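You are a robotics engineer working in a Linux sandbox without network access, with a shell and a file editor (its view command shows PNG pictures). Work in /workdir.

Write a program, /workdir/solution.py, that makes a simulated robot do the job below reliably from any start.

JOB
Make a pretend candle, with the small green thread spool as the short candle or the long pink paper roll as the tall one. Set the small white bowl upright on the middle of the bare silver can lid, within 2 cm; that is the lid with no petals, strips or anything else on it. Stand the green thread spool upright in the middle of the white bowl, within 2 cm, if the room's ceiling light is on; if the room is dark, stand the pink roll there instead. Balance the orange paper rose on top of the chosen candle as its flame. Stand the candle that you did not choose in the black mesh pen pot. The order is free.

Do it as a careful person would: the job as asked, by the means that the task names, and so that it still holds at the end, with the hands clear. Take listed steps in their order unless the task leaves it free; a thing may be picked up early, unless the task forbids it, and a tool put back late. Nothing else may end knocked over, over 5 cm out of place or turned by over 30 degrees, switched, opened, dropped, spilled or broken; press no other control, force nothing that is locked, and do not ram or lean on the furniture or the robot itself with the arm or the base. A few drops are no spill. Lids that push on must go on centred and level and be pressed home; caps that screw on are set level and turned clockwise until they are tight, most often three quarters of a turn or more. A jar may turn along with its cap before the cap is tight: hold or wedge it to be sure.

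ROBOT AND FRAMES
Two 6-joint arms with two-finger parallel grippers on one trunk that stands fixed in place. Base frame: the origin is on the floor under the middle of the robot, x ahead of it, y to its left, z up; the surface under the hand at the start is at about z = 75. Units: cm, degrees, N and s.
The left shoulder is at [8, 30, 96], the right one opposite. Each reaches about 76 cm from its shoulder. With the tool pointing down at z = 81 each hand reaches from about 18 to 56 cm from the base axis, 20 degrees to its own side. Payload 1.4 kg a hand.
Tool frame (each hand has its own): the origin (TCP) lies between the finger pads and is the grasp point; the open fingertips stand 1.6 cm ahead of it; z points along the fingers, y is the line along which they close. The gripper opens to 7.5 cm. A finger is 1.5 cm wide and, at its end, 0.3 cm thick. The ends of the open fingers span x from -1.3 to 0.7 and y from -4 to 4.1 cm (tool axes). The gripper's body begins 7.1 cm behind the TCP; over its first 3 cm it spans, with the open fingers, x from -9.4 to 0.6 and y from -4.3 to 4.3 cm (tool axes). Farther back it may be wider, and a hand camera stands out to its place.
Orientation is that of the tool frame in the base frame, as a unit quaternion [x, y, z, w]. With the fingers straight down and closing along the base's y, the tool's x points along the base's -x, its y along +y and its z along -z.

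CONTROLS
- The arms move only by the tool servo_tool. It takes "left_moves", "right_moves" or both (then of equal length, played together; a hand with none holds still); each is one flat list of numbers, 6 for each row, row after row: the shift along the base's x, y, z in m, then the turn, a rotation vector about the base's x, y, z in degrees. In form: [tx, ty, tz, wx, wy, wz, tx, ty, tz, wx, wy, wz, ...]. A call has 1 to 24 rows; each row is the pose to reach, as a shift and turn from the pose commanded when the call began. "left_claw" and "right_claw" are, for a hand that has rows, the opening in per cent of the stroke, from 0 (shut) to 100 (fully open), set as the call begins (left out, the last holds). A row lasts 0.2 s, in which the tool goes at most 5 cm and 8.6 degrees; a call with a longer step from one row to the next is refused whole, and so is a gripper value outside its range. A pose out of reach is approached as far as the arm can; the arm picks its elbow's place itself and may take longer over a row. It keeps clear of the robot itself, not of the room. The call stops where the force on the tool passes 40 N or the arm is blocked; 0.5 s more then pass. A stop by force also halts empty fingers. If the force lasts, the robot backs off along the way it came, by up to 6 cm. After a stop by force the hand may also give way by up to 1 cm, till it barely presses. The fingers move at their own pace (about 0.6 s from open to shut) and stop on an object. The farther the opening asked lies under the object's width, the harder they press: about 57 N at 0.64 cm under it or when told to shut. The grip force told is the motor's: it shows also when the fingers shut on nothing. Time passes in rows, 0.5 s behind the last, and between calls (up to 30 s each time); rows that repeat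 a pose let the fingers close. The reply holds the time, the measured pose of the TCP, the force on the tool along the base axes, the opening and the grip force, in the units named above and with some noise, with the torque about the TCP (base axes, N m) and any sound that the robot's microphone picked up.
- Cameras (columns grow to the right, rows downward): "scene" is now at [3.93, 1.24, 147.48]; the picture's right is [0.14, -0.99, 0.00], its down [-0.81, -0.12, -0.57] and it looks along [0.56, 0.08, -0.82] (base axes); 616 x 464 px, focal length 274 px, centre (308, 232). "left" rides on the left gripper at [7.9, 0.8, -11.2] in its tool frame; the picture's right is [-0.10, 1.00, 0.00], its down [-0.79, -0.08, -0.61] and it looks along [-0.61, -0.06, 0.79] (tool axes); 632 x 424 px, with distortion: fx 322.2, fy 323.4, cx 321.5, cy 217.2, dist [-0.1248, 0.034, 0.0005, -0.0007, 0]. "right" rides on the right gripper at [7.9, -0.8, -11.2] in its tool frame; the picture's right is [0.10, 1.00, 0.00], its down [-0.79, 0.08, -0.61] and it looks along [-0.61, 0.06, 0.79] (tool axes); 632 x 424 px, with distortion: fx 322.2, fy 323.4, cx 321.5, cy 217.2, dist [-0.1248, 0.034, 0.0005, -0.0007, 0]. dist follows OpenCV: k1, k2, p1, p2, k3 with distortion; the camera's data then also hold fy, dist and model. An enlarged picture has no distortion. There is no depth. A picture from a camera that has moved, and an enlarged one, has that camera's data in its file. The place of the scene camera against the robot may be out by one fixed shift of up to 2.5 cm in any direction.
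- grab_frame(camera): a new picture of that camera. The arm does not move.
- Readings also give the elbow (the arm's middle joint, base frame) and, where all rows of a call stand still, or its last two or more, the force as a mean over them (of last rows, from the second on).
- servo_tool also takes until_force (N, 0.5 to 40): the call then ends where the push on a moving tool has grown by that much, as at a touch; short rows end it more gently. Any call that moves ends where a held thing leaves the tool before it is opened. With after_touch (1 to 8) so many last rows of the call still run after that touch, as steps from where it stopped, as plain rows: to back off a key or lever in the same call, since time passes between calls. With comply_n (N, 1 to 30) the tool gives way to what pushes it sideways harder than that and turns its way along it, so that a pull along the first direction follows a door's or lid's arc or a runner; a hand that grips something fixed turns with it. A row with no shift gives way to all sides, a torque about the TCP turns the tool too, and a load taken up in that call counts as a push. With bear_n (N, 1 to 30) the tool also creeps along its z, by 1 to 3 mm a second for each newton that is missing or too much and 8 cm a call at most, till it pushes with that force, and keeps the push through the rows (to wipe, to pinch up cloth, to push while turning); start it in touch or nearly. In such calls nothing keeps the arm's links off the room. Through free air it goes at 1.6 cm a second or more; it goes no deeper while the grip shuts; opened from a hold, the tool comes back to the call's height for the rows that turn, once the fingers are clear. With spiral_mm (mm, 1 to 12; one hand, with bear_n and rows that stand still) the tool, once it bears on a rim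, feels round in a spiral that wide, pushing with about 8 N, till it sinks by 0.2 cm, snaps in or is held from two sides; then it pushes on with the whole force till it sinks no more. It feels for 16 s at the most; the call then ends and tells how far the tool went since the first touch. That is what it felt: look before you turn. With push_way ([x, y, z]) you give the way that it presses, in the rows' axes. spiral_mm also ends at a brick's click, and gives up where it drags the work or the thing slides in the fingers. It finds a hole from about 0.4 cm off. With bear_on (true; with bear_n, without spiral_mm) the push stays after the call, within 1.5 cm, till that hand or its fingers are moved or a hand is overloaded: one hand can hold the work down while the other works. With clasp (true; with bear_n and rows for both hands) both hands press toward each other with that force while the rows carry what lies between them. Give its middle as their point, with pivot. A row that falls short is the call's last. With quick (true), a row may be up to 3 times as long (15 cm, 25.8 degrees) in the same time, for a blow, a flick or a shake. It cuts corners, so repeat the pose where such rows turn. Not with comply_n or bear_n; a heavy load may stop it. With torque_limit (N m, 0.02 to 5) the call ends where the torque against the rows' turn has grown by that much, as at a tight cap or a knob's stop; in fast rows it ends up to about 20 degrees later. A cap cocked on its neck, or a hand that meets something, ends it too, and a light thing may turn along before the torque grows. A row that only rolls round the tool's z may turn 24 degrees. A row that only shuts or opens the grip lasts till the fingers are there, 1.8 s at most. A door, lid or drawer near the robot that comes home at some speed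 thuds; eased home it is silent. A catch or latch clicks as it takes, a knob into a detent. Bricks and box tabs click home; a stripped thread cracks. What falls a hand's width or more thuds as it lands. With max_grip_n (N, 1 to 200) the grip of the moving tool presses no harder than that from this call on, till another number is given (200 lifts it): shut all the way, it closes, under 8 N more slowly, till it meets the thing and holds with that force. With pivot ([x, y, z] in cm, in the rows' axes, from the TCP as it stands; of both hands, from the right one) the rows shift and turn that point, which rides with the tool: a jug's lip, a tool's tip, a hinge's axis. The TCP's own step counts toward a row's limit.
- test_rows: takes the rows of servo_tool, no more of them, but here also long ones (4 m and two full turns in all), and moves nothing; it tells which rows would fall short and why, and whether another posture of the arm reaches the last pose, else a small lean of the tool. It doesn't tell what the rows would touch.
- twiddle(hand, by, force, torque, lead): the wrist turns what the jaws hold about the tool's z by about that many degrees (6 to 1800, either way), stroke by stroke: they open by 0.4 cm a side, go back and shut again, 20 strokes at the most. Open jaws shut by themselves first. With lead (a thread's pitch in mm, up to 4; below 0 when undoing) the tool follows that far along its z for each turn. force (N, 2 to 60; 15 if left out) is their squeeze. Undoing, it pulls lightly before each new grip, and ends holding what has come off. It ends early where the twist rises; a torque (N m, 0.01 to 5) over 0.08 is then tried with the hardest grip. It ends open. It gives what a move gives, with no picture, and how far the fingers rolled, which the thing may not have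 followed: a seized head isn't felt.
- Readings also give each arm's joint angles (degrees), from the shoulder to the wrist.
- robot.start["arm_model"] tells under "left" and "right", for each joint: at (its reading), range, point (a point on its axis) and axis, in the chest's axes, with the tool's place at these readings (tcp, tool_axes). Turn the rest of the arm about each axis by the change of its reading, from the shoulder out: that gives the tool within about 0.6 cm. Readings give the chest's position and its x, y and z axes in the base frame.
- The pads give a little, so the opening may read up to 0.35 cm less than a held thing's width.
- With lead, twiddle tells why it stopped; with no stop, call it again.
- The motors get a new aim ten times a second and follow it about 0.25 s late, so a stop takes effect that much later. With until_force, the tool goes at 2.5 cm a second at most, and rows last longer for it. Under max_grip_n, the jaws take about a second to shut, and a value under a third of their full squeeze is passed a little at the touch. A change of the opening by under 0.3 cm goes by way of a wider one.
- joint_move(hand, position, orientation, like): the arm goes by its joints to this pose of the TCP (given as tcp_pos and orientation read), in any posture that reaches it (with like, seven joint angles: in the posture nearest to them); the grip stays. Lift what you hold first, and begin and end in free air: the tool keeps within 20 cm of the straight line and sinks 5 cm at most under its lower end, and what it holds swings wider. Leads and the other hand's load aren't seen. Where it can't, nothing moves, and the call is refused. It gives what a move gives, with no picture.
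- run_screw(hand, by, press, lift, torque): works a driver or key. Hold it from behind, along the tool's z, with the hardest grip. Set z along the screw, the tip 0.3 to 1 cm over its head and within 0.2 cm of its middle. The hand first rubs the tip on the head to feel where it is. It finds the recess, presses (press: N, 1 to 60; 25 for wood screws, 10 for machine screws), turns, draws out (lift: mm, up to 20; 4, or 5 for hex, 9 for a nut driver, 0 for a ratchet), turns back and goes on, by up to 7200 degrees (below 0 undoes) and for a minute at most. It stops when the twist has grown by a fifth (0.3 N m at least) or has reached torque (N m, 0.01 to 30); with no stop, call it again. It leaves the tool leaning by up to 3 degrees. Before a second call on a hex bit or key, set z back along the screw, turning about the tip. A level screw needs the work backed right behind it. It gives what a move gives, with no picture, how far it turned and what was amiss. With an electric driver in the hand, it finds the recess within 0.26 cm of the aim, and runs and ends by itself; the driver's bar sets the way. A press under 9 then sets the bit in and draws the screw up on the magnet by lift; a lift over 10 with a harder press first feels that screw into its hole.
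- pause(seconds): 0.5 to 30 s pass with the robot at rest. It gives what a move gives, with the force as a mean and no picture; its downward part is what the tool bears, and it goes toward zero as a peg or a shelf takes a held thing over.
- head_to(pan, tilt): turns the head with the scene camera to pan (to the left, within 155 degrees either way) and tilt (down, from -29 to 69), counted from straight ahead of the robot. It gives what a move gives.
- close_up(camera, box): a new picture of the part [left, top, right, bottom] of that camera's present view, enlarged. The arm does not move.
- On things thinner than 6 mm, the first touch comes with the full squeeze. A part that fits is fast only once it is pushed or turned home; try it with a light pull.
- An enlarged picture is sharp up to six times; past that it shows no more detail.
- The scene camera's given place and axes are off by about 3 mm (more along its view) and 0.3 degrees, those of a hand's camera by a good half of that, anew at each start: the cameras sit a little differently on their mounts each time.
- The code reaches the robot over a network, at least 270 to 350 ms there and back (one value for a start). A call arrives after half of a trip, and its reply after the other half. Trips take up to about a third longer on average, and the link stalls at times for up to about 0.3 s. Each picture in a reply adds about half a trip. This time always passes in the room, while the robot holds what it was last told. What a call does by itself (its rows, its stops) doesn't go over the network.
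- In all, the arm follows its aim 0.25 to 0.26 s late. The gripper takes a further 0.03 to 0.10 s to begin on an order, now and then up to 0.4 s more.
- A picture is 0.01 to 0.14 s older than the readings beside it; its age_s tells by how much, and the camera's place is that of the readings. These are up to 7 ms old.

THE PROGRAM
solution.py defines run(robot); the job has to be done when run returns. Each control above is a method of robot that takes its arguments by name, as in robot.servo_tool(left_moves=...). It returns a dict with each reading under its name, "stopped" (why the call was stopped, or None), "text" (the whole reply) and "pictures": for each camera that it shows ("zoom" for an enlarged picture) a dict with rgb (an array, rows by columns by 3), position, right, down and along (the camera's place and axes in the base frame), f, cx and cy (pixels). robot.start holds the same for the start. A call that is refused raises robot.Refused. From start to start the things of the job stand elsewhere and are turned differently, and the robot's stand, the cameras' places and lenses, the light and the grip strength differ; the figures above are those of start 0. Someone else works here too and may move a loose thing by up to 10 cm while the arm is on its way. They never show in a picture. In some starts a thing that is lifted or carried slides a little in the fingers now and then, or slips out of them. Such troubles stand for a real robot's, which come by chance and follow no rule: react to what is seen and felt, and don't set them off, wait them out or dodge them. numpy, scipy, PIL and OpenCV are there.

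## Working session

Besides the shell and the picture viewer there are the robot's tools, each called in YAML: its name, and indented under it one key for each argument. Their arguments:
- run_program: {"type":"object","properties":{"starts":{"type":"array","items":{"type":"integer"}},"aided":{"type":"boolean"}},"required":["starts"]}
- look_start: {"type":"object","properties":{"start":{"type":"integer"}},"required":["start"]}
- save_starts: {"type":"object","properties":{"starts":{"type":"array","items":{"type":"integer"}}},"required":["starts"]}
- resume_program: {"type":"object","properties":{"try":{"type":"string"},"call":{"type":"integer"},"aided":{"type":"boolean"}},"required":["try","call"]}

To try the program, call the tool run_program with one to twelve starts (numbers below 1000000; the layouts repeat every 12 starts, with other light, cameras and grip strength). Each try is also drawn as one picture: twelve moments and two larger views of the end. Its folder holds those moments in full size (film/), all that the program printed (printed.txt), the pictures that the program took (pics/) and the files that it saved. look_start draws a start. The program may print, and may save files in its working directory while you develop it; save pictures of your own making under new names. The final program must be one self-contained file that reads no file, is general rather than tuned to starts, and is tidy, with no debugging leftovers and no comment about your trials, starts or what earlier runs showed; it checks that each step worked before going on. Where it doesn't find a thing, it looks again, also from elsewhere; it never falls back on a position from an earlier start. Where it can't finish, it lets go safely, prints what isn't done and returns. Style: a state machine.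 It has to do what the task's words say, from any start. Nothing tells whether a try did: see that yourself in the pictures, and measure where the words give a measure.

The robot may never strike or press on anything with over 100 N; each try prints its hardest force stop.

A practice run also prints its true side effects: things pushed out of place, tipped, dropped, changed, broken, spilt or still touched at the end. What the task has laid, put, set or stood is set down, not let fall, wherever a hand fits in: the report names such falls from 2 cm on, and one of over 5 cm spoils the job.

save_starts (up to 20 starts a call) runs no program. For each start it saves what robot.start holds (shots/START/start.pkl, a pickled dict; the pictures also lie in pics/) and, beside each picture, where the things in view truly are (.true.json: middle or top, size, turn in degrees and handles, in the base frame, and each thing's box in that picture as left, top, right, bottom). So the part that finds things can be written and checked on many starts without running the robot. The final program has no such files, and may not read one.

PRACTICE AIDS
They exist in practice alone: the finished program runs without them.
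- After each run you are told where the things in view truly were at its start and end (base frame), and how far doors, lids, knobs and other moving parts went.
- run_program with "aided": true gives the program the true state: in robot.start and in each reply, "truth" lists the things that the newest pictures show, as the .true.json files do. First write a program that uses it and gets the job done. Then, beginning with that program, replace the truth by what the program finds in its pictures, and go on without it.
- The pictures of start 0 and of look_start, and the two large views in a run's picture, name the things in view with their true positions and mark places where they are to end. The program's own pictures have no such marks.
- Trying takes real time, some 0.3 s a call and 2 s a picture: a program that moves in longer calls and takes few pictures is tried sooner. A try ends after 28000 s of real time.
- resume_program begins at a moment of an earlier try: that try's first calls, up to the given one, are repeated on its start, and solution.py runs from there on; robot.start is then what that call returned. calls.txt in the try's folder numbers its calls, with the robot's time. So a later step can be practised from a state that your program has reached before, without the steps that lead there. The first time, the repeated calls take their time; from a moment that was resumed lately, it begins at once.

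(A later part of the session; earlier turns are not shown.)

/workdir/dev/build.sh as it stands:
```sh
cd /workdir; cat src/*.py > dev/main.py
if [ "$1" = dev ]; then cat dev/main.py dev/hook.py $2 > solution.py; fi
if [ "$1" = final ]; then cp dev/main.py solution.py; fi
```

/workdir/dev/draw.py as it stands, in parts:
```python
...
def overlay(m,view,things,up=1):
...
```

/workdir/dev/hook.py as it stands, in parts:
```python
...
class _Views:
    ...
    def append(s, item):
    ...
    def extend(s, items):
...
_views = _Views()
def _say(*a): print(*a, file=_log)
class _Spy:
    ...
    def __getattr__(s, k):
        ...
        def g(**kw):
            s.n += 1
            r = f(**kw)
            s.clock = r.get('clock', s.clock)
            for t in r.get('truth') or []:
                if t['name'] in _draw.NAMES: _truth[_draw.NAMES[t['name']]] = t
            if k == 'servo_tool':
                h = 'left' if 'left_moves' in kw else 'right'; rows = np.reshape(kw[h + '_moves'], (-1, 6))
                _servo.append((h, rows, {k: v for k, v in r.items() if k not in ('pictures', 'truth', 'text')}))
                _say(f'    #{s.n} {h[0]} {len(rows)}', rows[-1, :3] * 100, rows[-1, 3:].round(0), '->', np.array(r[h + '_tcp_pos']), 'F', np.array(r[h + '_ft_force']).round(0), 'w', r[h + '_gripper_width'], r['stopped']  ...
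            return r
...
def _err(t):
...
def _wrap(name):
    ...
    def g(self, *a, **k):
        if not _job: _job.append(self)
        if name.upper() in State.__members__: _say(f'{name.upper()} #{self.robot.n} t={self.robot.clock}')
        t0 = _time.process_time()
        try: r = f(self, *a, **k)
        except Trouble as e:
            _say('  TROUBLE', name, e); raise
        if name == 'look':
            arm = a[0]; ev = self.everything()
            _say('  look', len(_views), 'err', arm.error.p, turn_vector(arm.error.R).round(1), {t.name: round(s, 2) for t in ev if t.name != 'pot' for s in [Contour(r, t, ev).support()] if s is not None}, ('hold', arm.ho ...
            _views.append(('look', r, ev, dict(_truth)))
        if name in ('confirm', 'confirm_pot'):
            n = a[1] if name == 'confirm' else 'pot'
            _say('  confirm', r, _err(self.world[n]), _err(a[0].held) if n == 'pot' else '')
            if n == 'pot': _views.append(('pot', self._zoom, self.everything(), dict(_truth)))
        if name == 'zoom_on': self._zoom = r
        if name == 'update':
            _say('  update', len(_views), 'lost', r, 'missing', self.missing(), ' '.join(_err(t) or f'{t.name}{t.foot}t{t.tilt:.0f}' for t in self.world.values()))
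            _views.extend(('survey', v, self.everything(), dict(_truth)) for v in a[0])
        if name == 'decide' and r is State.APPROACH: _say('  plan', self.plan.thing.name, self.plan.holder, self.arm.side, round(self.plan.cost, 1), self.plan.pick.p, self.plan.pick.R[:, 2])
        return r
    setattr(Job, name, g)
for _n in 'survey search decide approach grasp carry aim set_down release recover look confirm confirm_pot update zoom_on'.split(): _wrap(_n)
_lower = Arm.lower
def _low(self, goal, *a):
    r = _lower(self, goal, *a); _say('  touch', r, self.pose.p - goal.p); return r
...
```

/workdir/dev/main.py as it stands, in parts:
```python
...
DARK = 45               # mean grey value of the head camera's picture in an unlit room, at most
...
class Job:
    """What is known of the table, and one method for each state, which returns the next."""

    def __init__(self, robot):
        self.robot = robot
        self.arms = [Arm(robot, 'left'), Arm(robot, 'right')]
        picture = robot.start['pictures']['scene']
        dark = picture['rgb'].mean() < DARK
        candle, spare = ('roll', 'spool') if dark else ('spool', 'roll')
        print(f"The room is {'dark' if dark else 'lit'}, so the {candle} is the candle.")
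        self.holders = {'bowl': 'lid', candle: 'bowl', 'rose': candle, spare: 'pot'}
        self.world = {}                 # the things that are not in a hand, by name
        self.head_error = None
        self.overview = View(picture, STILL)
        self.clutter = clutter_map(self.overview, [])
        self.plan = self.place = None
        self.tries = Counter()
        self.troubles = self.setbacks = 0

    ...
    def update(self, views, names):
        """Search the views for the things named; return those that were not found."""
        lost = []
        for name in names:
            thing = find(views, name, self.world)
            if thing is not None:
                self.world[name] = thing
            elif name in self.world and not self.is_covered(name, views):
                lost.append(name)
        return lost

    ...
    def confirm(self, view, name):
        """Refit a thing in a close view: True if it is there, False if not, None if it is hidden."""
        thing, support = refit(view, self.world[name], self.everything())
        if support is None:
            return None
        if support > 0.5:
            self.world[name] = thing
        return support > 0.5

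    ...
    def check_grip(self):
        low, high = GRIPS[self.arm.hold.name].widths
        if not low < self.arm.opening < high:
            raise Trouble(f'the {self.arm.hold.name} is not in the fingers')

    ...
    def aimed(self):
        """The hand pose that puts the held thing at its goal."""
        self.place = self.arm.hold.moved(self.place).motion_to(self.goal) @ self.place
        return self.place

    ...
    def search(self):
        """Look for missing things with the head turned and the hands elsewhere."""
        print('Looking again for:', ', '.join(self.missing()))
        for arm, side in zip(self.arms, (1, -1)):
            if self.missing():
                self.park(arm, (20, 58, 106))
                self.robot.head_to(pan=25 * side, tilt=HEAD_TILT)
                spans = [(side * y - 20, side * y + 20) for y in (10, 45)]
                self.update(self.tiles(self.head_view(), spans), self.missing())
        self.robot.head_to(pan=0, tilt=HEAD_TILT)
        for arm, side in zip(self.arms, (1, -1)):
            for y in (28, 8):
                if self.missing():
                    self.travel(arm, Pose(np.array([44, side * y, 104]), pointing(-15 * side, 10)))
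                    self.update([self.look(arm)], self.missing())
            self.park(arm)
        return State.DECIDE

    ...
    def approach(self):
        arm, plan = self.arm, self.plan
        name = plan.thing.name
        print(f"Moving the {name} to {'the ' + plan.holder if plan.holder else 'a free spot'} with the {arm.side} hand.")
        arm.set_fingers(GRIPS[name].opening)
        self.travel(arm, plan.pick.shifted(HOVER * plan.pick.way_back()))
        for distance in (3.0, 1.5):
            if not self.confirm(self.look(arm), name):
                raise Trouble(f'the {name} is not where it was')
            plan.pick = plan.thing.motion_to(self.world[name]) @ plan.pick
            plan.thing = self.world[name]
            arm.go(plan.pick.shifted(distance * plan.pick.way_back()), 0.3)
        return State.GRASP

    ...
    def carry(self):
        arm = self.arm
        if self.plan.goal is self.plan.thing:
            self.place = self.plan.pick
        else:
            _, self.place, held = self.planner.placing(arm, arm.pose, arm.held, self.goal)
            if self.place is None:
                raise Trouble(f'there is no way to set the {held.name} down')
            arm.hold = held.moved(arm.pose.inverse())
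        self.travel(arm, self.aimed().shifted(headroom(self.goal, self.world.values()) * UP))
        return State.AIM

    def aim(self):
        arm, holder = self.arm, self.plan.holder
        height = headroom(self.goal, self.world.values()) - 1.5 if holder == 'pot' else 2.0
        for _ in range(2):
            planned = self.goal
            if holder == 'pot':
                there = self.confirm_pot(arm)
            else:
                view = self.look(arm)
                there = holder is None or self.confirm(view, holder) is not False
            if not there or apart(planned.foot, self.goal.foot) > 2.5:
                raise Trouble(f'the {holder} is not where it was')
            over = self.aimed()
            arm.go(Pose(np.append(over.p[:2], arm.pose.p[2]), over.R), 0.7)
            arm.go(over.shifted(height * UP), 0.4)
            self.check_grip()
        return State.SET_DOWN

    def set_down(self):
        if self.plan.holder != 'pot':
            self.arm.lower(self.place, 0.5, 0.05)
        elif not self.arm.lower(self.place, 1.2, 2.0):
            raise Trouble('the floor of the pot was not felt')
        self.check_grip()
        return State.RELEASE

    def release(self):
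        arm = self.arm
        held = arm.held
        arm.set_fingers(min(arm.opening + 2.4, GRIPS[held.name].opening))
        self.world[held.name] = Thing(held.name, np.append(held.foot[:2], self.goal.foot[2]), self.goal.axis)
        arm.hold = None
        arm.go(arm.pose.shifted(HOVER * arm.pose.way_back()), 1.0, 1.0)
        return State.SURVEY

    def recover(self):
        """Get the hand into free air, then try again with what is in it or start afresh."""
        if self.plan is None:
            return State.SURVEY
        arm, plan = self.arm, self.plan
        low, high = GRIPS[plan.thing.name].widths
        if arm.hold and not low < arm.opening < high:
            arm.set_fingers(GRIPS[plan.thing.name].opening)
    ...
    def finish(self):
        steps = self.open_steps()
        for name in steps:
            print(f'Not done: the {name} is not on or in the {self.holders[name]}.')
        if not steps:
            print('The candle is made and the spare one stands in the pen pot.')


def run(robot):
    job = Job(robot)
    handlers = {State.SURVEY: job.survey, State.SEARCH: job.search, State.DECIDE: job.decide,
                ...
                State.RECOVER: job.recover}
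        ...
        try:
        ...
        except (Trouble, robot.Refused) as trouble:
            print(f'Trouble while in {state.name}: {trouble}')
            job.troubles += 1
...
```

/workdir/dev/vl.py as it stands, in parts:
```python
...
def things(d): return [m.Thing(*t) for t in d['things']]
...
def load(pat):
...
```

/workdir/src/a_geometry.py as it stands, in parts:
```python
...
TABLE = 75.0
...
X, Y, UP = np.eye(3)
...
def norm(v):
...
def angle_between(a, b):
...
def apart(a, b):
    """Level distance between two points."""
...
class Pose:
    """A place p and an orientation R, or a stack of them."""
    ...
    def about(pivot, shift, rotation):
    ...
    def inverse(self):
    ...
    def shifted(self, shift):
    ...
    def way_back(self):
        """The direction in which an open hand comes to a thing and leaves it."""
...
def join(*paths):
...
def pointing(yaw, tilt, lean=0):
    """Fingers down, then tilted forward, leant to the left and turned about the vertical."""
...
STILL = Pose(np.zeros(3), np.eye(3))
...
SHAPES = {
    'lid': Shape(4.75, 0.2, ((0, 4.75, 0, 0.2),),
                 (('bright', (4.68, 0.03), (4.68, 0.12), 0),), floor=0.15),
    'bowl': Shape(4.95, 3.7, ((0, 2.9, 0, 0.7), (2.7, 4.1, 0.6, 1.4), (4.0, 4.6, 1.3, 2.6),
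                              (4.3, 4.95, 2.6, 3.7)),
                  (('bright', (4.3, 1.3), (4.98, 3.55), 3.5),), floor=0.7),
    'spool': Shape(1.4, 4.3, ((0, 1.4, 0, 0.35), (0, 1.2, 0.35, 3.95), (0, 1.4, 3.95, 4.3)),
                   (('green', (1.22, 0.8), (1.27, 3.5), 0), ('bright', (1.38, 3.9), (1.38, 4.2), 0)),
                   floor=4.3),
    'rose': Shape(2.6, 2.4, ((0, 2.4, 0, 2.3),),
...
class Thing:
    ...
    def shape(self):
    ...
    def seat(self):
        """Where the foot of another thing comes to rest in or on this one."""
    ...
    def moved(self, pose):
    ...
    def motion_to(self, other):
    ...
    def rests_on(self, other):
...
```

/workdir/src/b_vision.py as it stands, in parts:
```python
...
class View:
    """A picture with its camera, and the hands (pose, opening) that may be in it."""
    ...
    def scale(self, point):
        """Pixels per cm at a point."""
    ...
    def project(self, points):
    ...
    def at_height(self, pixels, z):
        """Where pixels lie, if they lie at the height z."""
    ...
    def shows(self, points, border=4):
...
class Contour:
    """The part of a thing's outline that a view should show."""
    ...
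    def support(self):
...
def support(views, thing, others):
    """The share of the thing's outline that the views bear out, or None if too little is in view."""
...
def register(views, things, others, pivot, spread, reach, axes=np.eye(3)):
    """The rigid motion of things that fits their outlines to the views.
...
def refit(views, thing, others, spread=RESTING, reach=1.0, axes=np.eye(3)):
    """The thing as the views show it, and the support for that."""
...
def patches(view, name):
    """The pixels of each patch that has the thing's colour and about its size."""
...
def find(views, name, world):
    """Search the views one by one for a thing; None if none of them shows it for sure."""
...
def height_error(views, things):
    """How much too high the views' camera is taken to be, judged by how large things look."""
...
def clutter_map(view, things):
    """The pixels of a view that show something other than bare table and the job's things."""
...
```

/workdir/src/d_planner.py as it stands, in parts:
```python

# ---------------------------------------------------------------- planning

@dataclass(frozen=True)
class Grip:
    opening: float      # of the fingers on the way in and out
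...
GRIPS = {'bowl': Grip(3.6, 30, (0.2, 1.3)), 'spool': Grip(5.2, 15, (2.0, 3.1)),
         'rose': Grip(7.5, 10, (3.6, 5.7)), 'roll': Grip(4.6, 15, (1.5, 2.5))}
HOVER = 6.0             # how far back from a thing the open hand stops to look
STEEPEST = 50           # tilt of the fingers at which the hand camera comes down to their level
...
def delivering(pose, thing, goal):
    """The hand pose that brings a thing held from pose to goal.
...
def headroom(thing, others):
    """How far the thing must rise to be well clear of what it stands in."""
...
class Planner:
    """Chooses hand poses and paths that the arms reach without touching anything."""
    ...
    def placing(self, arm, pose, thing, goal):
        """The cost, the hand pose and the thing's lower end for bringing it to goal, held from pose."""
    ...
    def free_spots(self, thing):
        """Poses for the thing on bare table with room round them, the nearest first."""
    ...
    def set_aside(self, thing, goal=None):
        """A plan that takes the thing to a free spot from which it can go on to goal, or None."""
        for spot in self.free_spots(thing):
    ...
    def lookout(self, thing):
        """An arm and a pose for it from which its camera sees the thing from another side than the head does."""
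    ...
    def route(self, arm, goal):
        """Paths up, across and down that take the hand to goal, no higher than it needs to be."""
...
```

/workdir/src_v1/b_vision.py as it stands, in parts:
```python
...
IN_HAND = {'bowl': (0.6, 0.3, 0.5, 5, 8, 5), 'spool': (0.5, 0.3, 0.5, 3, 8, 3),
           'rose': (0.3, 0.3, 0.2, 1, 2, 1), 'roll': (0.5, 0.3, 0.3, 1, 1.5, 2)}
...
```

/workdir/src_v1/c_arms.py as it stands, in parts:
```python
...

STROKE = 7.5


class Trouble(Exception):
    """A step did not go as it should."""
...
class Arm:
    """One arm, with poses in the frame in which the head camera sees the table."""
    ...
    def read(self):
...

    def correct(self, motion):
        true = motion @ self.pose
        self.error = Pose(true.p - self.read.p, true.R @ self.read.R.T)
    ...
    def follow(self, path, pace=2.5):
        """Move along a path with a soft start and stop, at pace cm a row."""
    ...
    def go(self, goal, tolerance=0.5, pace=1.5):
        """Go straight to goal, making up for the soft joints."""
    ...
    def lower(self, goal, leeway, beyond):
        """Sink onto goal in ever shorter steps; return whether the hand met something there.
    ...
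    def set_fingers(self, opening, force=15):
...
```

View /tmp/m.png

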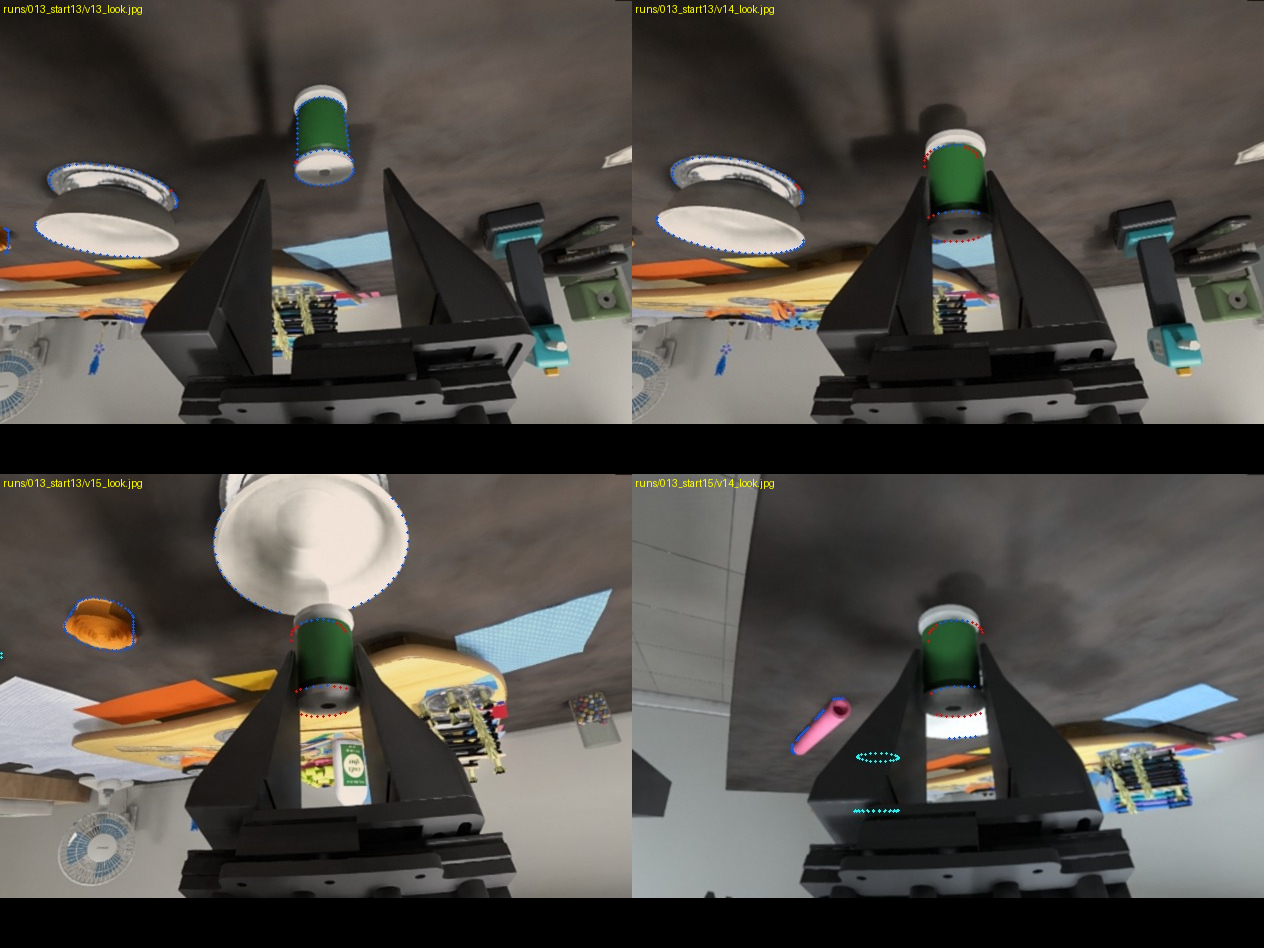

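```bash
cd /workdir; cat > src/e_job.py <<'E'


# ---------------------------------------------------------------- the job

NEAR_ENOUGH = 1.5       # how far from the middle of its holder a thing counts as placed
MOST_TRIES = 8          # grasps for one step of the job
MOST_SETBACKS = 3       # troubles with one thing in the fingers before it is put aside
MOST_TROUBLES = 25
HEAD_TILT = 60
TILES = ((-54, 12), (-12, 54))      # spans of y that are enlarged to survey the table


class State(Enum):
    SURVEY = auto()
    INSPECT = auto()
    SEARCH = auto()
    DECIDE = auto()
    APPROACH = auto()
    GRASP = auto()
    CARRY = auto()
    AIM = auto()
    SET_DOWN = auto()
    RELEASE = auto()
    RECOVER = auto()
    LET_GO = auto()
    FINISH = auto()


class Job:
    """What is known of the table, and one method for each state, which returns the next."""

    def __init__(self, robot):
        self.robot = robot
        self.arms = [Arm(robot, 'left'), Arm(robot, 'right')]
        picture = robot.start['pictures']['scene']
        dark = picture['rgb'].mean() < DARK
        candle, spare = ('roll', 'spool') if dark else ('spool', 'roll')
        print(f"The room is {'dark' if dark else 'lit'}, so the {candle} is the candle.")
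        self.holders = {'bowl': 'lid', candle: 'bowl', 'rose': candle, spare: 'pot'}
        self.world = {}                 # the things that are not in a hand, by name
        self.doubted = set()            # things that a close look did not bear out
        self.head_error = None
        self.overview = View(picture, STILL)
        self.clutter = clutter_map(self.overview, [])
        self.plan = self.place = None
        self.tries = Counter()
        self.troubles = self.setbacks = 0

    # What is known

    @property
    def planner(self):
        return Planner(self.arms, list(self.world.values()), self.overview, self.clutter)

    @property
    def arm(self):
        return self.plan.arm

    def everything(self):
        return [*self.world.values(), *(arm.held for arm in self.arms if arm.hold)]

    def missing(self):
        return [name for name in SHAPES if all(thing.name != name for thing in self.everything())]

    def is_placed(self, name):
        thing, holder = self.world.get(name), self.world.get(self.holders.get(name))
        if thing is None or holder is None:
            return False
        offset, step = apart(thing.foot, holder.seat), abs(thing.foot[2] - holder.seat[2])
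        if holder.name == 'pot':
            return offset < holder.shape.radius and step < 2 and thing.tilt < 40
        return offset < NEAR_ENOUGH and step < 1 and thing.tilt < 15

    def is_firm(self, name):
        """Whether the thing is where it is to stay, so that another can go on or in it."""
        if name not in self.holders:
            return name in self.world
        return self.is_placed(name) and self.is_firm(self.holders[name])

    def is_covered(self, name):
        """Whether the thing is known to be under another or deep in the pot."""
        if name == 'spool' and self.holders[name] == 'pot':
            return self.is_placed(name)
        return name != 'pot' and any(self.is_placed(top) for top, holder in self.holders.items() if holder == name)

    def is_unclear(self, name):
        """Whether the head camera alone cannot tell how the thing lies."""
        if name in self.doubted or name not in self.world:
            return True
        thing = self.world[name]
        touching = any(other.name not in (name, 'lid') and thing.rests_on(other) for other in self.world.values())
        return touching and not self.is_placed(name)

    # Looking

    def view(self, picture, correction):
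        return View(picture, correction, [(arm.pose, arm.opening) for arm in self.arms])

    def head_view(self, pan):
        self.robot.head_to(pan=pan, tilt=HEAD_TILT)
        return self.view(self.robot.grab_frame(camera='scene')['pictures']['scene'], self.head_error or STILL)

    def zoom(self, points, overview):
        pixels = overview.project(points)
        box = np.clip([pixels.min(axis=0), pixels.max(axis=0)], 0, overview.size).astype(int)
        picture = self.robot.close_up(camera='scene', box=box.ravel().tolist())['pictures']['zoom']
        return self.view(picture, self.head_error or STILL)

    def zoom_on(self, things, room=7):
        points = np.concatenate([thing.points() for thing in things])
        around = np.array(list(product((-room, room), (-room, room), (0,))))
        return self.zoom((points[:, None] + around).reshape(-1, 3), self.overview)

    def tiles(self, overview, spans=TILES):
        return [self.zoom(np.array(list(product((20, 70), span, (TABLE,)))), overview) for span in spans]

    def update(self, views, names):
        """Search the views for the things named; return those that were not found."""
        lost = []
        for name in names:
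            thing = find(views, name, self.world)
            if thing is None:
                lost.append(name)
            else:
                self.world[name] = thing
        return lost

    def look(self, arm):
        """Tie the hand to the surveyed things with its camera, and return the view."""
        picture = self.robot.grab_frame(camera=arm.side)['pictures'][arm.side]

        def view():
            return self.view(picture, arm.pose @ arm.read.inverse())

        known = [other.known_error for other in self.arms if other.known_error]
        if arm.known_error:
            expected, spread, reach = arm.known_error, (0.4, 0.4, 0.25, 1.2, 1.2, 1.2), 2.0
        elif known:
            expected, spread, reach = STILL.shifted(known[0].p), (0.8, 0.8, 0.4, 2, 2, 2), 3.5
        else:
            expected, spread, reach = STILL, (2, 2, 0.6, 2, 2, 2), 5.0
        landmarks = [thing for thing in self.world.values() if thing.shape.outlines]
        while True:
            arm.error = expected
            for within in (reach, 0.8):
                arm.correct(register([view()], landmarks, self.everything(), arm.pose.p, spread, within).inverse())
            seen = view()
            shares = [support([seen], thing, self.everything()) for thing in landmarks]
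            worst = min((share for share in shares if share is not None), default=1)
            if worst > 0.4:
                break
            del landmarks[shares.index(worst)]
        places = [thing.middle for thing, share in zip(landmarks, shares) if share]
        if any(apart(a, b) > 8 for a, b in product(places, places)):
            arm.known_error = arm.error
        return seen

    def confirm(self, view, name):
        """Refit a thing in a close view: True if it is there, False if not, None if it is hidden."""
        thing, share = refit([view], self.world[name], self.everything())
        if share is None:
            return None
        if share > 0.5:
            self.world[name] = thing
        return share > 0.5

    def check_grip(self):
        if not self.arm.is_holding():
            raise Trouble(f'the {self.arm.hold.name} is not in the fingers')

    def check_load(self, view):
        """Measure how the thing sits in the fingers, also if it has slid."""
        arm = self.arm
        self.check_grip()
        for freedom in (1, 4):
            spread = freedom * np.array(IN_HAND[arm.hold.name])
            held, share = refit([view], arm.held, self.everything(), spread, 0.5 + 0.5 * freedom, arm.pose.R)
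            if share is None:
                return
            if share > 0.5:
                arm.hold = held.moved(arm.pose.inverse())
                return
        if self.plan.holder:
            raise Trouble(f'the {arm.hold.name} sits awry in the fingers')

    def check_pot(self):
        """Find the pot and the thing over it with the head camera; return whether the pot was seen."""
        arm = self.arm
        view = self.zoom_on([self.world['pot'], arm.held])
        if self.update([view], ['pot']):
            return False
        held, share = refit([view], arm.held, self.everything(), (0.7, 0.7, 0.3, 3, 3, 3), 2.0)
        if share is not None and share > 0.5:
            arm.hold = held.moved(arm.pose.inverse())
        return True

    # Moving

    def travel(self, arm, goal):
        for leg in self.planner.route(arm, goal):
            arm.follow(leg)
            arm.go(leg[-1], 0.9)
            if arm.hold:
                self.check_grip()

    def park(self, arm, place=(27, 44, 101)):
        side = 1 if arm.side == 'left' else -1
        goal = Pose(np.multiply(place, (1, side, 1)) + arm.error.p, pointing(25 * side, 15))
        if norm(goal.p - arm.pose.p) > 3:
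            self.travel(arm, goal)

    def follow_holder(self):
        """Move the goal to where its holder was last seen; return how far that is."""
        before = self.plan.goal
        if self.plan.holder:
            shift = (self.world[self.plan.holder].seat - before.foot) * (1, 1, 0)
            self.plan.goal = before.moved(STILL.shifted(shift))
        return apart(before.foot, self.plan.goal.foot)

    def aimed(self):
        """The hand pose that puts the held thing at its goal."""
        self.place = delivering(self.place, self.arm.hold.moved(self.place), self.plan.goal)
        return self.place

    # The states

    def survey(self):
        """Take the hands out of sight and find every thing with the head camera."""
        for arm in self.arms:
            self.park(arm)
        self.overview = self.head_view(pan=0)
        views = self.tiles(self.overview)
        if self.head_error is None:
            self.update(views, ('bowl', 'roll'))
            self.head_error = STILL.shifted(-height_error(views, self.everything()) * UP)
            self.world.clear()
            for view in (self.overview, *views):
                view.camera = self.head_error @ view.camera
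        elif self.plan and self.plan.thing.name in self.world:
            views.insert(0, self.zoom_on([self.world[self.plan.thing.name]]))
        for name in reversed(self.update(views, ('pot', 'bowl', 'lid', 'spool', 'roll', 'rose'))):
            if not self.is_covered(name):
                self.world.pop(name, None)
        self.clutter = clutter_map(self.overview, self.everything())
        return State.INSPECT

    def inspect(self):
        """Look at things that may be leaning on others with a hand camera as well."""
        names = [name for name in self.holders if self.is_unclear(name)]
        self.doubted.clear()
        tiles = self.tiles(self.overview) if names else []
        for name in names:
            glimpses = [Thing(name, view.at_height(pixels.mean(axis=0), TABLE + 2), UP)
                        for view in tiles for pixels in patches(view, name)]
            if name not in self.world and not glimpses:
                continue
            print(f'Taking a closer look at the {name}.')
            glimpse = self.world.get(name) or glimpses[0]
            head = self.zoom_on([glimpse], 12 if name == 'roll' else 7)
            arm, pose = self.planner.lookout(glimpse)
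            arm.set_fingers(STROKE)
            self.travel(arm, pose)
            surveyed = self.world.pop(name, None)
            thing = triangulate(head, self.look(arm), name, self.world) or surveyed
            if thing:
                self.world[name] = thing
            self.park(arm)
        return State.SEARCH if self.missing() else State.DECIDE

    def search(self):
        """Look for missing things with the head turned, then with the hand cameras."""
        print('Looking again for:', ', '.join(self.missing()))
        for arm, side in zip(self.arms, (1, -1)):
            if self.missing():
                self.park(arm, (20, 58, 106))
                spans = [(side * y - 20, side * y + 20) for y in (10, 45)]
                self.update(self.tiles(self.head_view(pan=25 * side), spans), self.missing())
        self.overview = self.head_view(pan=0)
        for arm, side in zip(self.arms, (1, -1)):
            for y in (28, 8):
                if self.missing():
                    self.travel(arm, Pose(np.array([44, side * y, 104]), pointing(-15 * side, 10)))
                    self.update([self.look(arm)], self.missing())
            self.park(arm)
        return State.DECIDE

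    def decide(self):
        """Plan the first step of the job that is open and can be done."""
        if self.troubles >= MOST_TROUBLES:
            return State.FINISH
        for name, holder in self.holders.items():
            due = name in self.world and not self.is_placed(name) and self.is_firm(holder)
            if due and self.tries[name] < MOST_TRIES:
                plan = self.planner.step(self.world[name], self.world[holder])
                if plan:
                    self.plan, self.setbacks = plan, 0
                    self.tries[name] += 1
                    return State.APPROACH
        return State.FINISH

    def approach(self):
        """Come to the thing from above and line the open fingers up with it."""
        arm, plan = self.arm, self.plan
        name = plan.thing.name
        target = f'the {plan.holder}' if plan.holder else 'a free spot'
        print(f'Moving the {name} to {target} with the {arm.side} hand.')
        arm.set_fingers(plan.opening)
        self.travel(arm, plan.pick.shifted(HOVER * plan.pick.way_back()))
        if 'pot' in self.world:
            before = self.world['pot']
            self.update([self.zoom_on([before], 12)], ['pot'])
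            if apart(before.foot, self.world['pot'].foot) > 2:
                raise Trouble('the pot is not where it was')
        for distance in (3.0, 1.5):
            if not self.confirm(self.look(arm), name):
                self.doubted.add(name)
                raise Trouble(f'the {name} is not where it was')
            plan.pick = plan.thing.motion_to(self.world[name]) @ plan.pick
            plan.thing = self.world[name]
            arm.go(plan.pick.shifted(distance * plan.pick.way_back()), 0.3)
        return State.GRASP

    def grasp(self):
        arm, plan = self.arm, self.plan
        name = plan.thing.name
        arm.go(plan.pick, 0.25)
        arm.set_fingers(0, GRIPS[name].force)
        arm.hold = self.world.pop(name).moved(arm.pose.inverse())
        self.check_grip()
        arm.go(arm.pose.shifted(headroom(plan.thing, self.world.values()) * UP), 0.7)
        self.check_load(self.look(arm))
        return State.CARRY

    def carry(self):
        arm = self.arm
        self.follow_holder()
        _, self.place, held = self.planner.placing(arm, arm.pose, arm.held, self.plan.goal)
        if self.place is None:
            raise Trouble(f'there is no way to set the {held.name} down')
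        arm.hold = held.moved(arm.pose.inverse())
        self.travel(arm, self.place.shifted(headroom(self.plan.goal, self.world.values()) * UP))
        return State.AIM

    def aim(self):
        """Measure the held thing and its holder, and bring the one over the other."""
        arm, holder = self.arm, self.plan.holder
        height = headroom(self.plan.goal, self.world.values()) - 1.5 if holder == 'pot' else 2.0
        for _ in range(2):
            view = self.look(arm)
            self.check_load(view)
            if holder:
                there = self.check_pot() if holder == 'pot' else self.confirm(view, holder) is not False
                if not there or self.follow_holder() > 2.5:
                    raise Trouble(f'the {holder} is not where it was')
            over = self.aimed()
            arm.go(Pose(np.append(over.p[:2], arm.pose.p[2]), over.R), 0.7)
            arm.go(over.shifted(height * UP), 0.4)
        self.check_grip()
        return State.SET_DOWN

    def set_down(self):
        plan = self.plan
        if plan.holder == 'pot' and plan.thing.name == 'roll':
            if not self.arm.lower(self.place, 2.2, 2.5):
                raise Trouble('the floor of the pot was not felt')
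        else:
            self.arm.lower(self.place, 0.5 if plan.holder else 1.0, 0.05)
        self.check_grip()
        return State.RELEASE

    def release(self):
        """Open, draw back, and see whether the thing has stayed."""
        arm, plan = self.arm, self.plan
        name = arm.hold.name
        foot = np.append(arm.held.foot[:2], (self.world[plan.holder].seat if plan.holder else plan.goal.foot)[2])
        arm.set_fingers(min(arm.opening + 2.4, GRIPS[name].opening))
        self.world[name], arm.hold = Thing(name, foot, plan.goal.axis), None
        arm.go(arm.pose.shifted(HOVER * arm.pose.way_back()), 1.0, 1.0)
        if plan.holder != 'pot' and self.confirm(self.look(arm), name) is False:
            self.doubted.add(name)
        return State.SURVEY

    def recover(self):
        """Go on with what is still in the fingers, or get the hands into free air and start afresh."""
        for arm in self.arms:
            if arm.hold:
                grip = GRIPS[arm.hold.name]
                arm.set_fingers(0, grip.force)
                if arm.is_holding():
                    return self.retry()
                arm.hold = None
                arm.set_fingers(grip.opening)
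            if arm.pose.p[2] < TABLE + 10:
                arm.go(arm.pose.shifted(4 * arm.pose.way_back()), 1.0)
        return State.SURVEY

    def retry(self):
        """Lift the held thing, look round, and head for its holder again or else for a free spot."""
        arm, plan = self.arm, self.plan
        self.setbacks += 1
        if self.setbacks > 2 * MOST_SETBACKS or self.troubles >= MOST_TROUBLES:
            return State.LET_GO
        if apart(arm.held.foot, plan.goal.foot) < 4:
            rise = plan.goal.foot[2] + headroom(plan.goal, self.world.values()) - arm.held.foot[2]
            arm.go(arm.pose.shifted(max(rise, 0) * UP), 0.7)
        views = self.tiles(self.overview)
        self.update(views, [name for name in self.world if name == 'pot'])
        lost = self.update([*views, self.look(arm)], [name for name in self.world if name != 'pot'])
        if plan.holder and plan.holder not in lost and self.is_firm(plan.holder) and self.setbacks < MOST_SETBACKS:
            return State.CARRY
        planner = self.planner
        for spot in planner.free_spots(plan.thing):
            if planner.placing(arm, arm.pose, arm.held, spot)[1]:
                plan.holder, plan.goal = None, spot
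                return State.CARRY
        return State.LET_GO

    def let_go(self):
        """Lower the held thing right where it is until it meets something."""
        arm, plan = self.arm, self.plan
        with suppress(Trouble):
            arm.lower(arm.pose.shifted((TABLE - arm.held.bottom) * UP), 5.0, 0.5)
        plan.holder, plan.goal = None, arm.held
        return State.RELEASE

    def report(self):
        left = [name for name in self.holders if not self.is_placed(name)]
        for name in left:
            print(f'Not done: the {name} is not on or in the {self.holders[name]}.')
        if not left:
            print('The candle is made and the spare one stands in the pen pot.')


def run(robot):
    job = Job(robot)
    handlers = {State.SURVEY: job.survey, State.INSPECT: job.inspect, State.SEARCH: job.search,
                State.DECIDE: job.decide, State.APPROACH: job.approach, State.GRASP: job.grasp,
                State.CARRY: job.carry, State.AIM: job.aim, State.SET_DOWN: job.set_down,
                State.RELEASE: job.release, State.RECOVER: job.recover, State.LET_GO: job.let_go}
    state = State.SURVEY
    while state is not State.FINISH:
        try:
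            state = handlers[state]()
        except (Trouble, robot.Refused) as trouble:
            print(f'Trouble while in {state.name}: {trouble}')
            job.troubles += 1
            state = State.RECOVER if job.troubles < MOST_TROUBLES + 5 else State.FINISH
    job.report()
E
python3 - <<'E'
def sub(p, pairs):
    s=open(p).read()
    for a,b in pairs:
        assert s.count(a)==1,(p,a,s.count(a))
        s=s.replace(a,b)
    open(p,'w').write(s)
s=open('src/d_planner.py').read()
grip=s[s.index('@dataclass(frozen=True)\nclass Grip'):s.index('HOVER = 6.0')]
sub('src/d_planner.py',[('planning\n\n'+grip,'planning\n\n')])
sub('src/c_arms.py',[('STROKE = 7.5\n',grip+'STROKE = 7.5\n'),
('''    def correct(self, motion):
''','''    def is_holding(self):
        narrowest, widest = GRIPS[self.hold.name].widths
        return narrowest < self.opening < widest

    def correct(self, motion):
''')])
sub('dev/hook.py',[
("for s in [Contour(r, t, ev).support()] if s is not None}, ('hold', arm.hold.middle, arm.hold.axis, _err(arm.held)) if arm.hold else '')","for s in [support([r], t, ev)] if s is not None})"),
("        if name in ('confirm', 'confirm_pot'):","        if name == 'check_load': _say('  load', self.arm.hold.middle, self.arm.hold.axis, _err(self.arm.held), support([a[0]], self.arm.held, self.everything()))\n        if name in ('confirm', 'check_pot'):"),
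("_err(a[0].held) if n == 'pot'","_err(self.arm.held) if n == 'pot'"),
("round(self.plan.cost, 1), ","self.plan.goal.middle, self.plan.goal.axis, 'pick', "),
("'survey search decide approach grasp carry aim set_down release recover look confirm confirm_pot update zoom_on'","'survey inspect search decide approach grasp carry aim set_down release recover let_go look confirm check_pot check_load update zoom_on'"),
("_lower = Arm.lower\n","""_tri = triangulate
def triangulate(head, hand, name, world):
    r = _tri(head, hand, name, world); ev = [*world.values(), *([r] if r else [])]
    _say('  triangulate', len(_views), r and (_err(r), r.middle, r.axis), _truth.get(name)); _views.extend(('tri', v, ev, dict(_truth)) for v in (head, hand)); return r
_lower = Arm.lower
"""),
])
E
sh dev/build.sh dev
cat > dev/t10.py <<'E'
from vl import *
import itertools
data=[]
for r,i,d in itertools.chain(load('/workdir/runs/012*'),load('/workdir/runs/013*')):
    if d['tag']!='look': continue
    T={t.name:t for t in things(d)}
    if 'spool' not in T: continue
    for p,R,o in d['hands']:
        if 2<o<3.1 and m.norm(T['spool'].middle-p)<2.5 and m.norm(d['cam'][0]-p)<15: data.append((r,i,d,m.Pose(p,R)))
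pickle.dump(data,open('/tmp/sp.pkl','wb')); print(len(data))
E
python3 dev/t10.py
```

```text
36
```

```bash
cd /workdir; cat > dev/t11.py <<'E'
from vl import *
import dataclasses
data=pickle.load(open('/tmp/sp.pkl','rb'))
base=m.SHAPES['spool']
def test(tag):
    rng=np.random.default_rng(0); S=[];D=[];P=[]
    for r,i,d,pose in data:
        v=view(d); T=things(d); sp=[t for t in T if t.name=='spool'][0]
        def fit(t):
            for fr in (1,4):
                h,s=m.refit([v],t,T,fr*np.array(m.IN_HAND['spool']),.5+.5*fr,pose.R)
                if s is None or s>.5: break
            return h,s
        h,s=fit(sp); S.append(s or 0); D.append(np.r_[pose.R.T@(h.foot-sp.foot),m.angle_between(h.axis,sp.axis)])
        for k in range(2):
            mo=m.Pose.about(pose.p,pose.R@(rng.normal(size=3)*[.4,.05,.4]),pose.R[:,1]*rng.normal()*8)
            h2,s2=fit(sp.moved(mo)); P.append([m.norm(h2.foot-h.foot),m.norm(sp.moved(mo).foot-h.foot),m.angle_between(h2.axis,h.axis),s2 or 0])
    S=np.array(S);D=np.array(D);P=np.array(P)
    print(tag,'sup',np.sort(S)[:6],'dev rms',np.sqrt((D**2).mean(0)),'pert err/before/ang',np.percentile(P[:,:3],[50,90,100],axis=0).T.round(2).tolist(),'fail',(P[:,3]<.5).sum())
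test('base')
m.SHAPES['spool']=dataclasses.replace(base,outlines=base.outlines[:1]); test('green only')
m.SHAPES['spool']=dataclasses.replace(base,outlines=(base.outlines[0],('bright',(1.38,0.05),(1.38,0.35),0))); test('green+foot')
m.SHAPES['spool']=dataclasses.replace(base,outlines=(*base.outlines,('bright',(1.38,0.05),(1.38,0.35),0))); test('green+both')
E
python3 dev/t11.py
```

```text
base sup [0.22 0.3  0.4  0.88 0.92 0.93] dev rms [0.09 0.07 0.37 3.69] pert err/before/ang [[0.04, 1.07, 2.29], [0.58, 1.24, 1.68], [0.28, 9.66, 20.61]] fail 4
green only sup [0.53 0.57 0.58 0.6  0.61 0.62] dev rms [0.06 0.07 0.11 1.07] pert err/before/ang [[0.2, 0.5, 1.28], [0.55, 1.13, 1.77], [4.75, 10.37, 28.3]] fail 0
green+foot sup [0.83 0.83 0.88 0.91 0.92 0.96] dev rms [0.13 0.07 0.11 3.14] pert err/before/ang [[0.17, 0.48, 3.43], [0.58, 1.14, 1.85], [3.14, 7.1, 15.23]] fail 3
green+both sup [0.83 0.86 0.91 0.92 0.92 0.93] dev rms [0.05 0.07 0.05 0.51] pert err/before/ang [[0.05, 0.5, 1.69], [0.55, 1.07, 1.78], [0.35, 9.78, 20.22]] fail 2
```

```bash
cd /workdir; python3 - <<'E'
p='src/a_geometry.py'; s=open(p).read()
a="""                   (('green', (1.22, 0.8), (1.27, 3.5), 0), ('bright', (1.38, 3.9), (1.38, 4.2), 0)),
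                   floor=4.3),"""
b="""                   (('green', (1.22, 0.8), (1.27, 3.5), 0), ('bright', (1.38, 3.9), (1.38, 4.2), 0),
                    ('bright', (1.38, 0.05), (1.38, 0.35), 0)), floor=4.3),"""
assert a in s; open(p,'w').write(s.replace(a,b))
E
sh dev/build.sh dev; cat dev/t2.py; python3 - <<'E'
s=open('/workdir/dev/t11.py').read()
s=s[:s.index("test('base')")]
s=s.replace("""            for fr in (1,4):
                h,s=m.refit([v],t,T,fr*np.array(m.IN_HAND['spool']),.5+.5*fr,pose.R)
                if s is None or s>.5: break
            return h,s""","""            res=[]
            for tw in TW:
                g=t.moved(m.Pose.about(pose.p,np.zeros(3),pose.R[:,1]*tw))
                for k in range(N): g,s=m.refit([v],g,T,np.array(m.IN_HAND['spool']),1.0,pose.R)
                res.append(((s or 0)-abs(tw)*.005,g,s))
            return max(res,key=lambda r:r[0])[1:]""")
s+="""
TW=(0,);N=1;test('once')
TW=(0,);N=2;test('twice')
TW=(0,-15,15);N=1;test('three')
"""
open('/workdir/dev/t12.py','w').write(s)
E
python3 dev/t12.py
```

```text
import sys,pickle,time; sys.path.insert(0,'/workdir/dev')
import main as m, numpy as np
from draw import *
np.set_printoptions(suppress=True,linewidth=200)
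I=m.Pose(np.zeros(3),np.eye(3))
for s in range(12):
    L=pickle.load(open(f'runs/009_start{s}/log.pkl','rb')); T=truth(m,L[0]['truth'])
    V=[m.View(e['pic'],I) for e in L if e['tag']=='tile']; W={}; t0=time.time()
    for n in('pot','lid','bowl','spool','rose','roll'):
        t=m.find(V,n,W)
        if t: W[n]=t
    E={n:(W[n].middle-T[n].middle)[:2] for n in W}; md=np.median(list(E.values()),0)
    z={}
    # true dz from the scale of the constellation
    N=[n for n in W if n!='pot']; A=np.array([W[n].middle[:2] for n in N]); B=np.array([T[n].middle[:2] for n in N]); A-=A.mean(0);B-=B.mean(0)
    sc=(A*B).sum()/(B*B).sum(); dz=(1-1/sc)*(V[0].eye[2]-76.5)
    for n in('lid','bowl','roll','spool'):
        if n in W:
            v=max(V,key=lambda v:v.shows(W[n].points()).mean()); z[n]=round(float(m.refit(v,W[n],[],(5,5,5,.01,.01,20))[0].middle[2]-W[n].middle[2]-dz),1)
    print(s,md.round(1),round(dz,1),' '.join(f'{n}{(E[n]-md).round(1)}' if n in E else n+' MISSING' for n in T),z,round(time.time()-t0,1),[round(m.find_pot(v)[1],2) for v in V], round(W['spool'].tilt) if 'spool' in W else '', round(m.Contour(V[1],W['spool'],[]).support(),2))
once sup [0.83 0.86 0.91 0.92 0.92 0.93] dev rms [0.05 0.07 0.05 0.51] pert err/before/ang [[0.06, 0.57, 1.57], [0.55, 1.07, 1.78], [0.4, 8.18, 20.22]] fail 4
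twice sup [0.83 0.86 0.88 0.92 0.92 0.93] dev rms [0.06 0.07 0.06 0.56] pert err/before/ang [[0.01, 0.21, 1.56], [0.55, 1.06, 1.79], [0.11, 1.72, 20.5]] fail 3
three sup [0.83 0.92 0.92 0.93 1.   1.  ] dev rms [0.09 0.07 0.07 2.55] pert err/before/ang [[0.06, 0.52, 1.7], [0.56, 1.2, 1.78], [0.4, 11.05, 27.89]] fail 4
```

```bash
cd /workdir; python3 - <<'E'
p='src/e_job.py'; s=open(p).read()
a=s[s.index("        for freedom in (1, 4):\n"):s.index("    def check_pot(self)")]
b='''        held = arm.held
        for freedom in (1, 1, 4, 1):
            before, spread = held, freedom * np.array(IN_HAND[held.name])
            held, share = refit([view], before, self.everything(), spread, 0.5 + 0.5 * freedom, arm.pose.R)
            if share is None:
                return
            if share > 0.5 and norm(held.foot - before.foot) < 0.3:
                break
        if share > 0.5:
            arm.hold = held.moved(arm.pose.inverse())
        elif self.plan.holder:
            raise Trouble(f'the {held.name} sits awry in the fingers')

'''
open(p,'w').write(s.replace(a,b))
E
sh dev/build.sh dev; cat > dev/t13.py <<'E'
from vl import *
import itertools
out={}
for r,i,d in itertools.chain(load('/workdir/runs/012*'),load('/workdir/runs/013*')):
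    if d['tag']!='survey' or i<2 or 'start7' in r or 'start9' in r: continue
    T={t.name:t for t in things(d)}; v=view(d)
    if 'spool' not in T or not v.shows(T['spool'].points()).all(): continue
    sp=T.pop('spool'); k=('covered' if 'rose' in T and m.apart(T['rose'].foot,sp.foot)<2 else 'bowl' if sp.foot[2]>75.5 else 'table')+('Z' if v.scale(sp.foot)>15 else 'T')
    f=m.find([v],'spool',T)
    out.setdefault(k,[]).append((np.nan,)*3 if f is None else (m.support([v],f,list(T.values())),m.norm(f.foot-sp.foot),f.tilt))
for k,a in out.items():
    a=np.array(a); print(k,len(a),'lost',np.isnan(a[:,0]).sum(),'sup',np.sort(a[:,0])[:5],'dev',np.sort(np.nan_to_num(a[:,1]))[-4:],'tilt',np.sort(np.nan_to_num(a[:,2]))[-3:])
E
python3 dev/t13.py
```

```text
tableT 22 lost 0 sup [0.61 0.61 0.65 0.65 0.66] dev [0.02 0.03 0.04 0.07] tilt [0. 0. 0.]
bowlT 19 lost 0 sup [0.65 0.65 0.65 0.65 0.68] dev [0.09 0.1  0.1  0.11] tilt [0. 0. 0.]
bowlZ 10 lost 0 sup [0.68 0.68 0.71 0.72 0.72] dev [0.04 0.05 0.06 0.06] tilt [0. 0. 0.]
coveredT 40 lost 21 sup [0.64 0.67 0.69 0.77 1.  ] dev [2.67 2.68 2.7  3.07] tilt [90. 90. 90.]
coveredZ 10 lost 5 sup [0.9 1.  1.  1.  1. ] dev [0.09 0.1  0.1  0.13] tilt [0. 0. 0.]
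tableZ 1 lost 0 sup [0.88] dev [0.04] tilt [0.]
```

```bash
cd /workdir; cat > dev/t14.py <<'E'
from vl import *
import itertools,draw
ims=[]
for r,i,d in load('/workdir/runs/013*'):
    if d['tag']!='survey' or i<2: continue
    T={t.name:t for t in things(d)}; v=view(d)
    if 'spool' not in T or not v.shows(T['spool'].points()).all(): continue
    sp=T['spool']; c=v.project(sp.middle); h=int(3.5*v.scale(sp.middle)); up=max(1,round(125/h))
    im=draw.overlay(m,v,list(T.values()),up); c=(c*up).astype(int); h*=up
    crop=im[max(c[1]-h,0):c[1]+h,max(c[0]-h,0):c[0]+h]
    ims.append(cv2.resize(crop,(250,250)))
ims=ims[:30:2]
cv2.imwrite('/tmp/m.png',np.vstack([np.hstack(ims[k:k+5]) for k in (0,5,10)])[...,::-1])
E
python3 dev/t14.py
```

```text
(no output)
```

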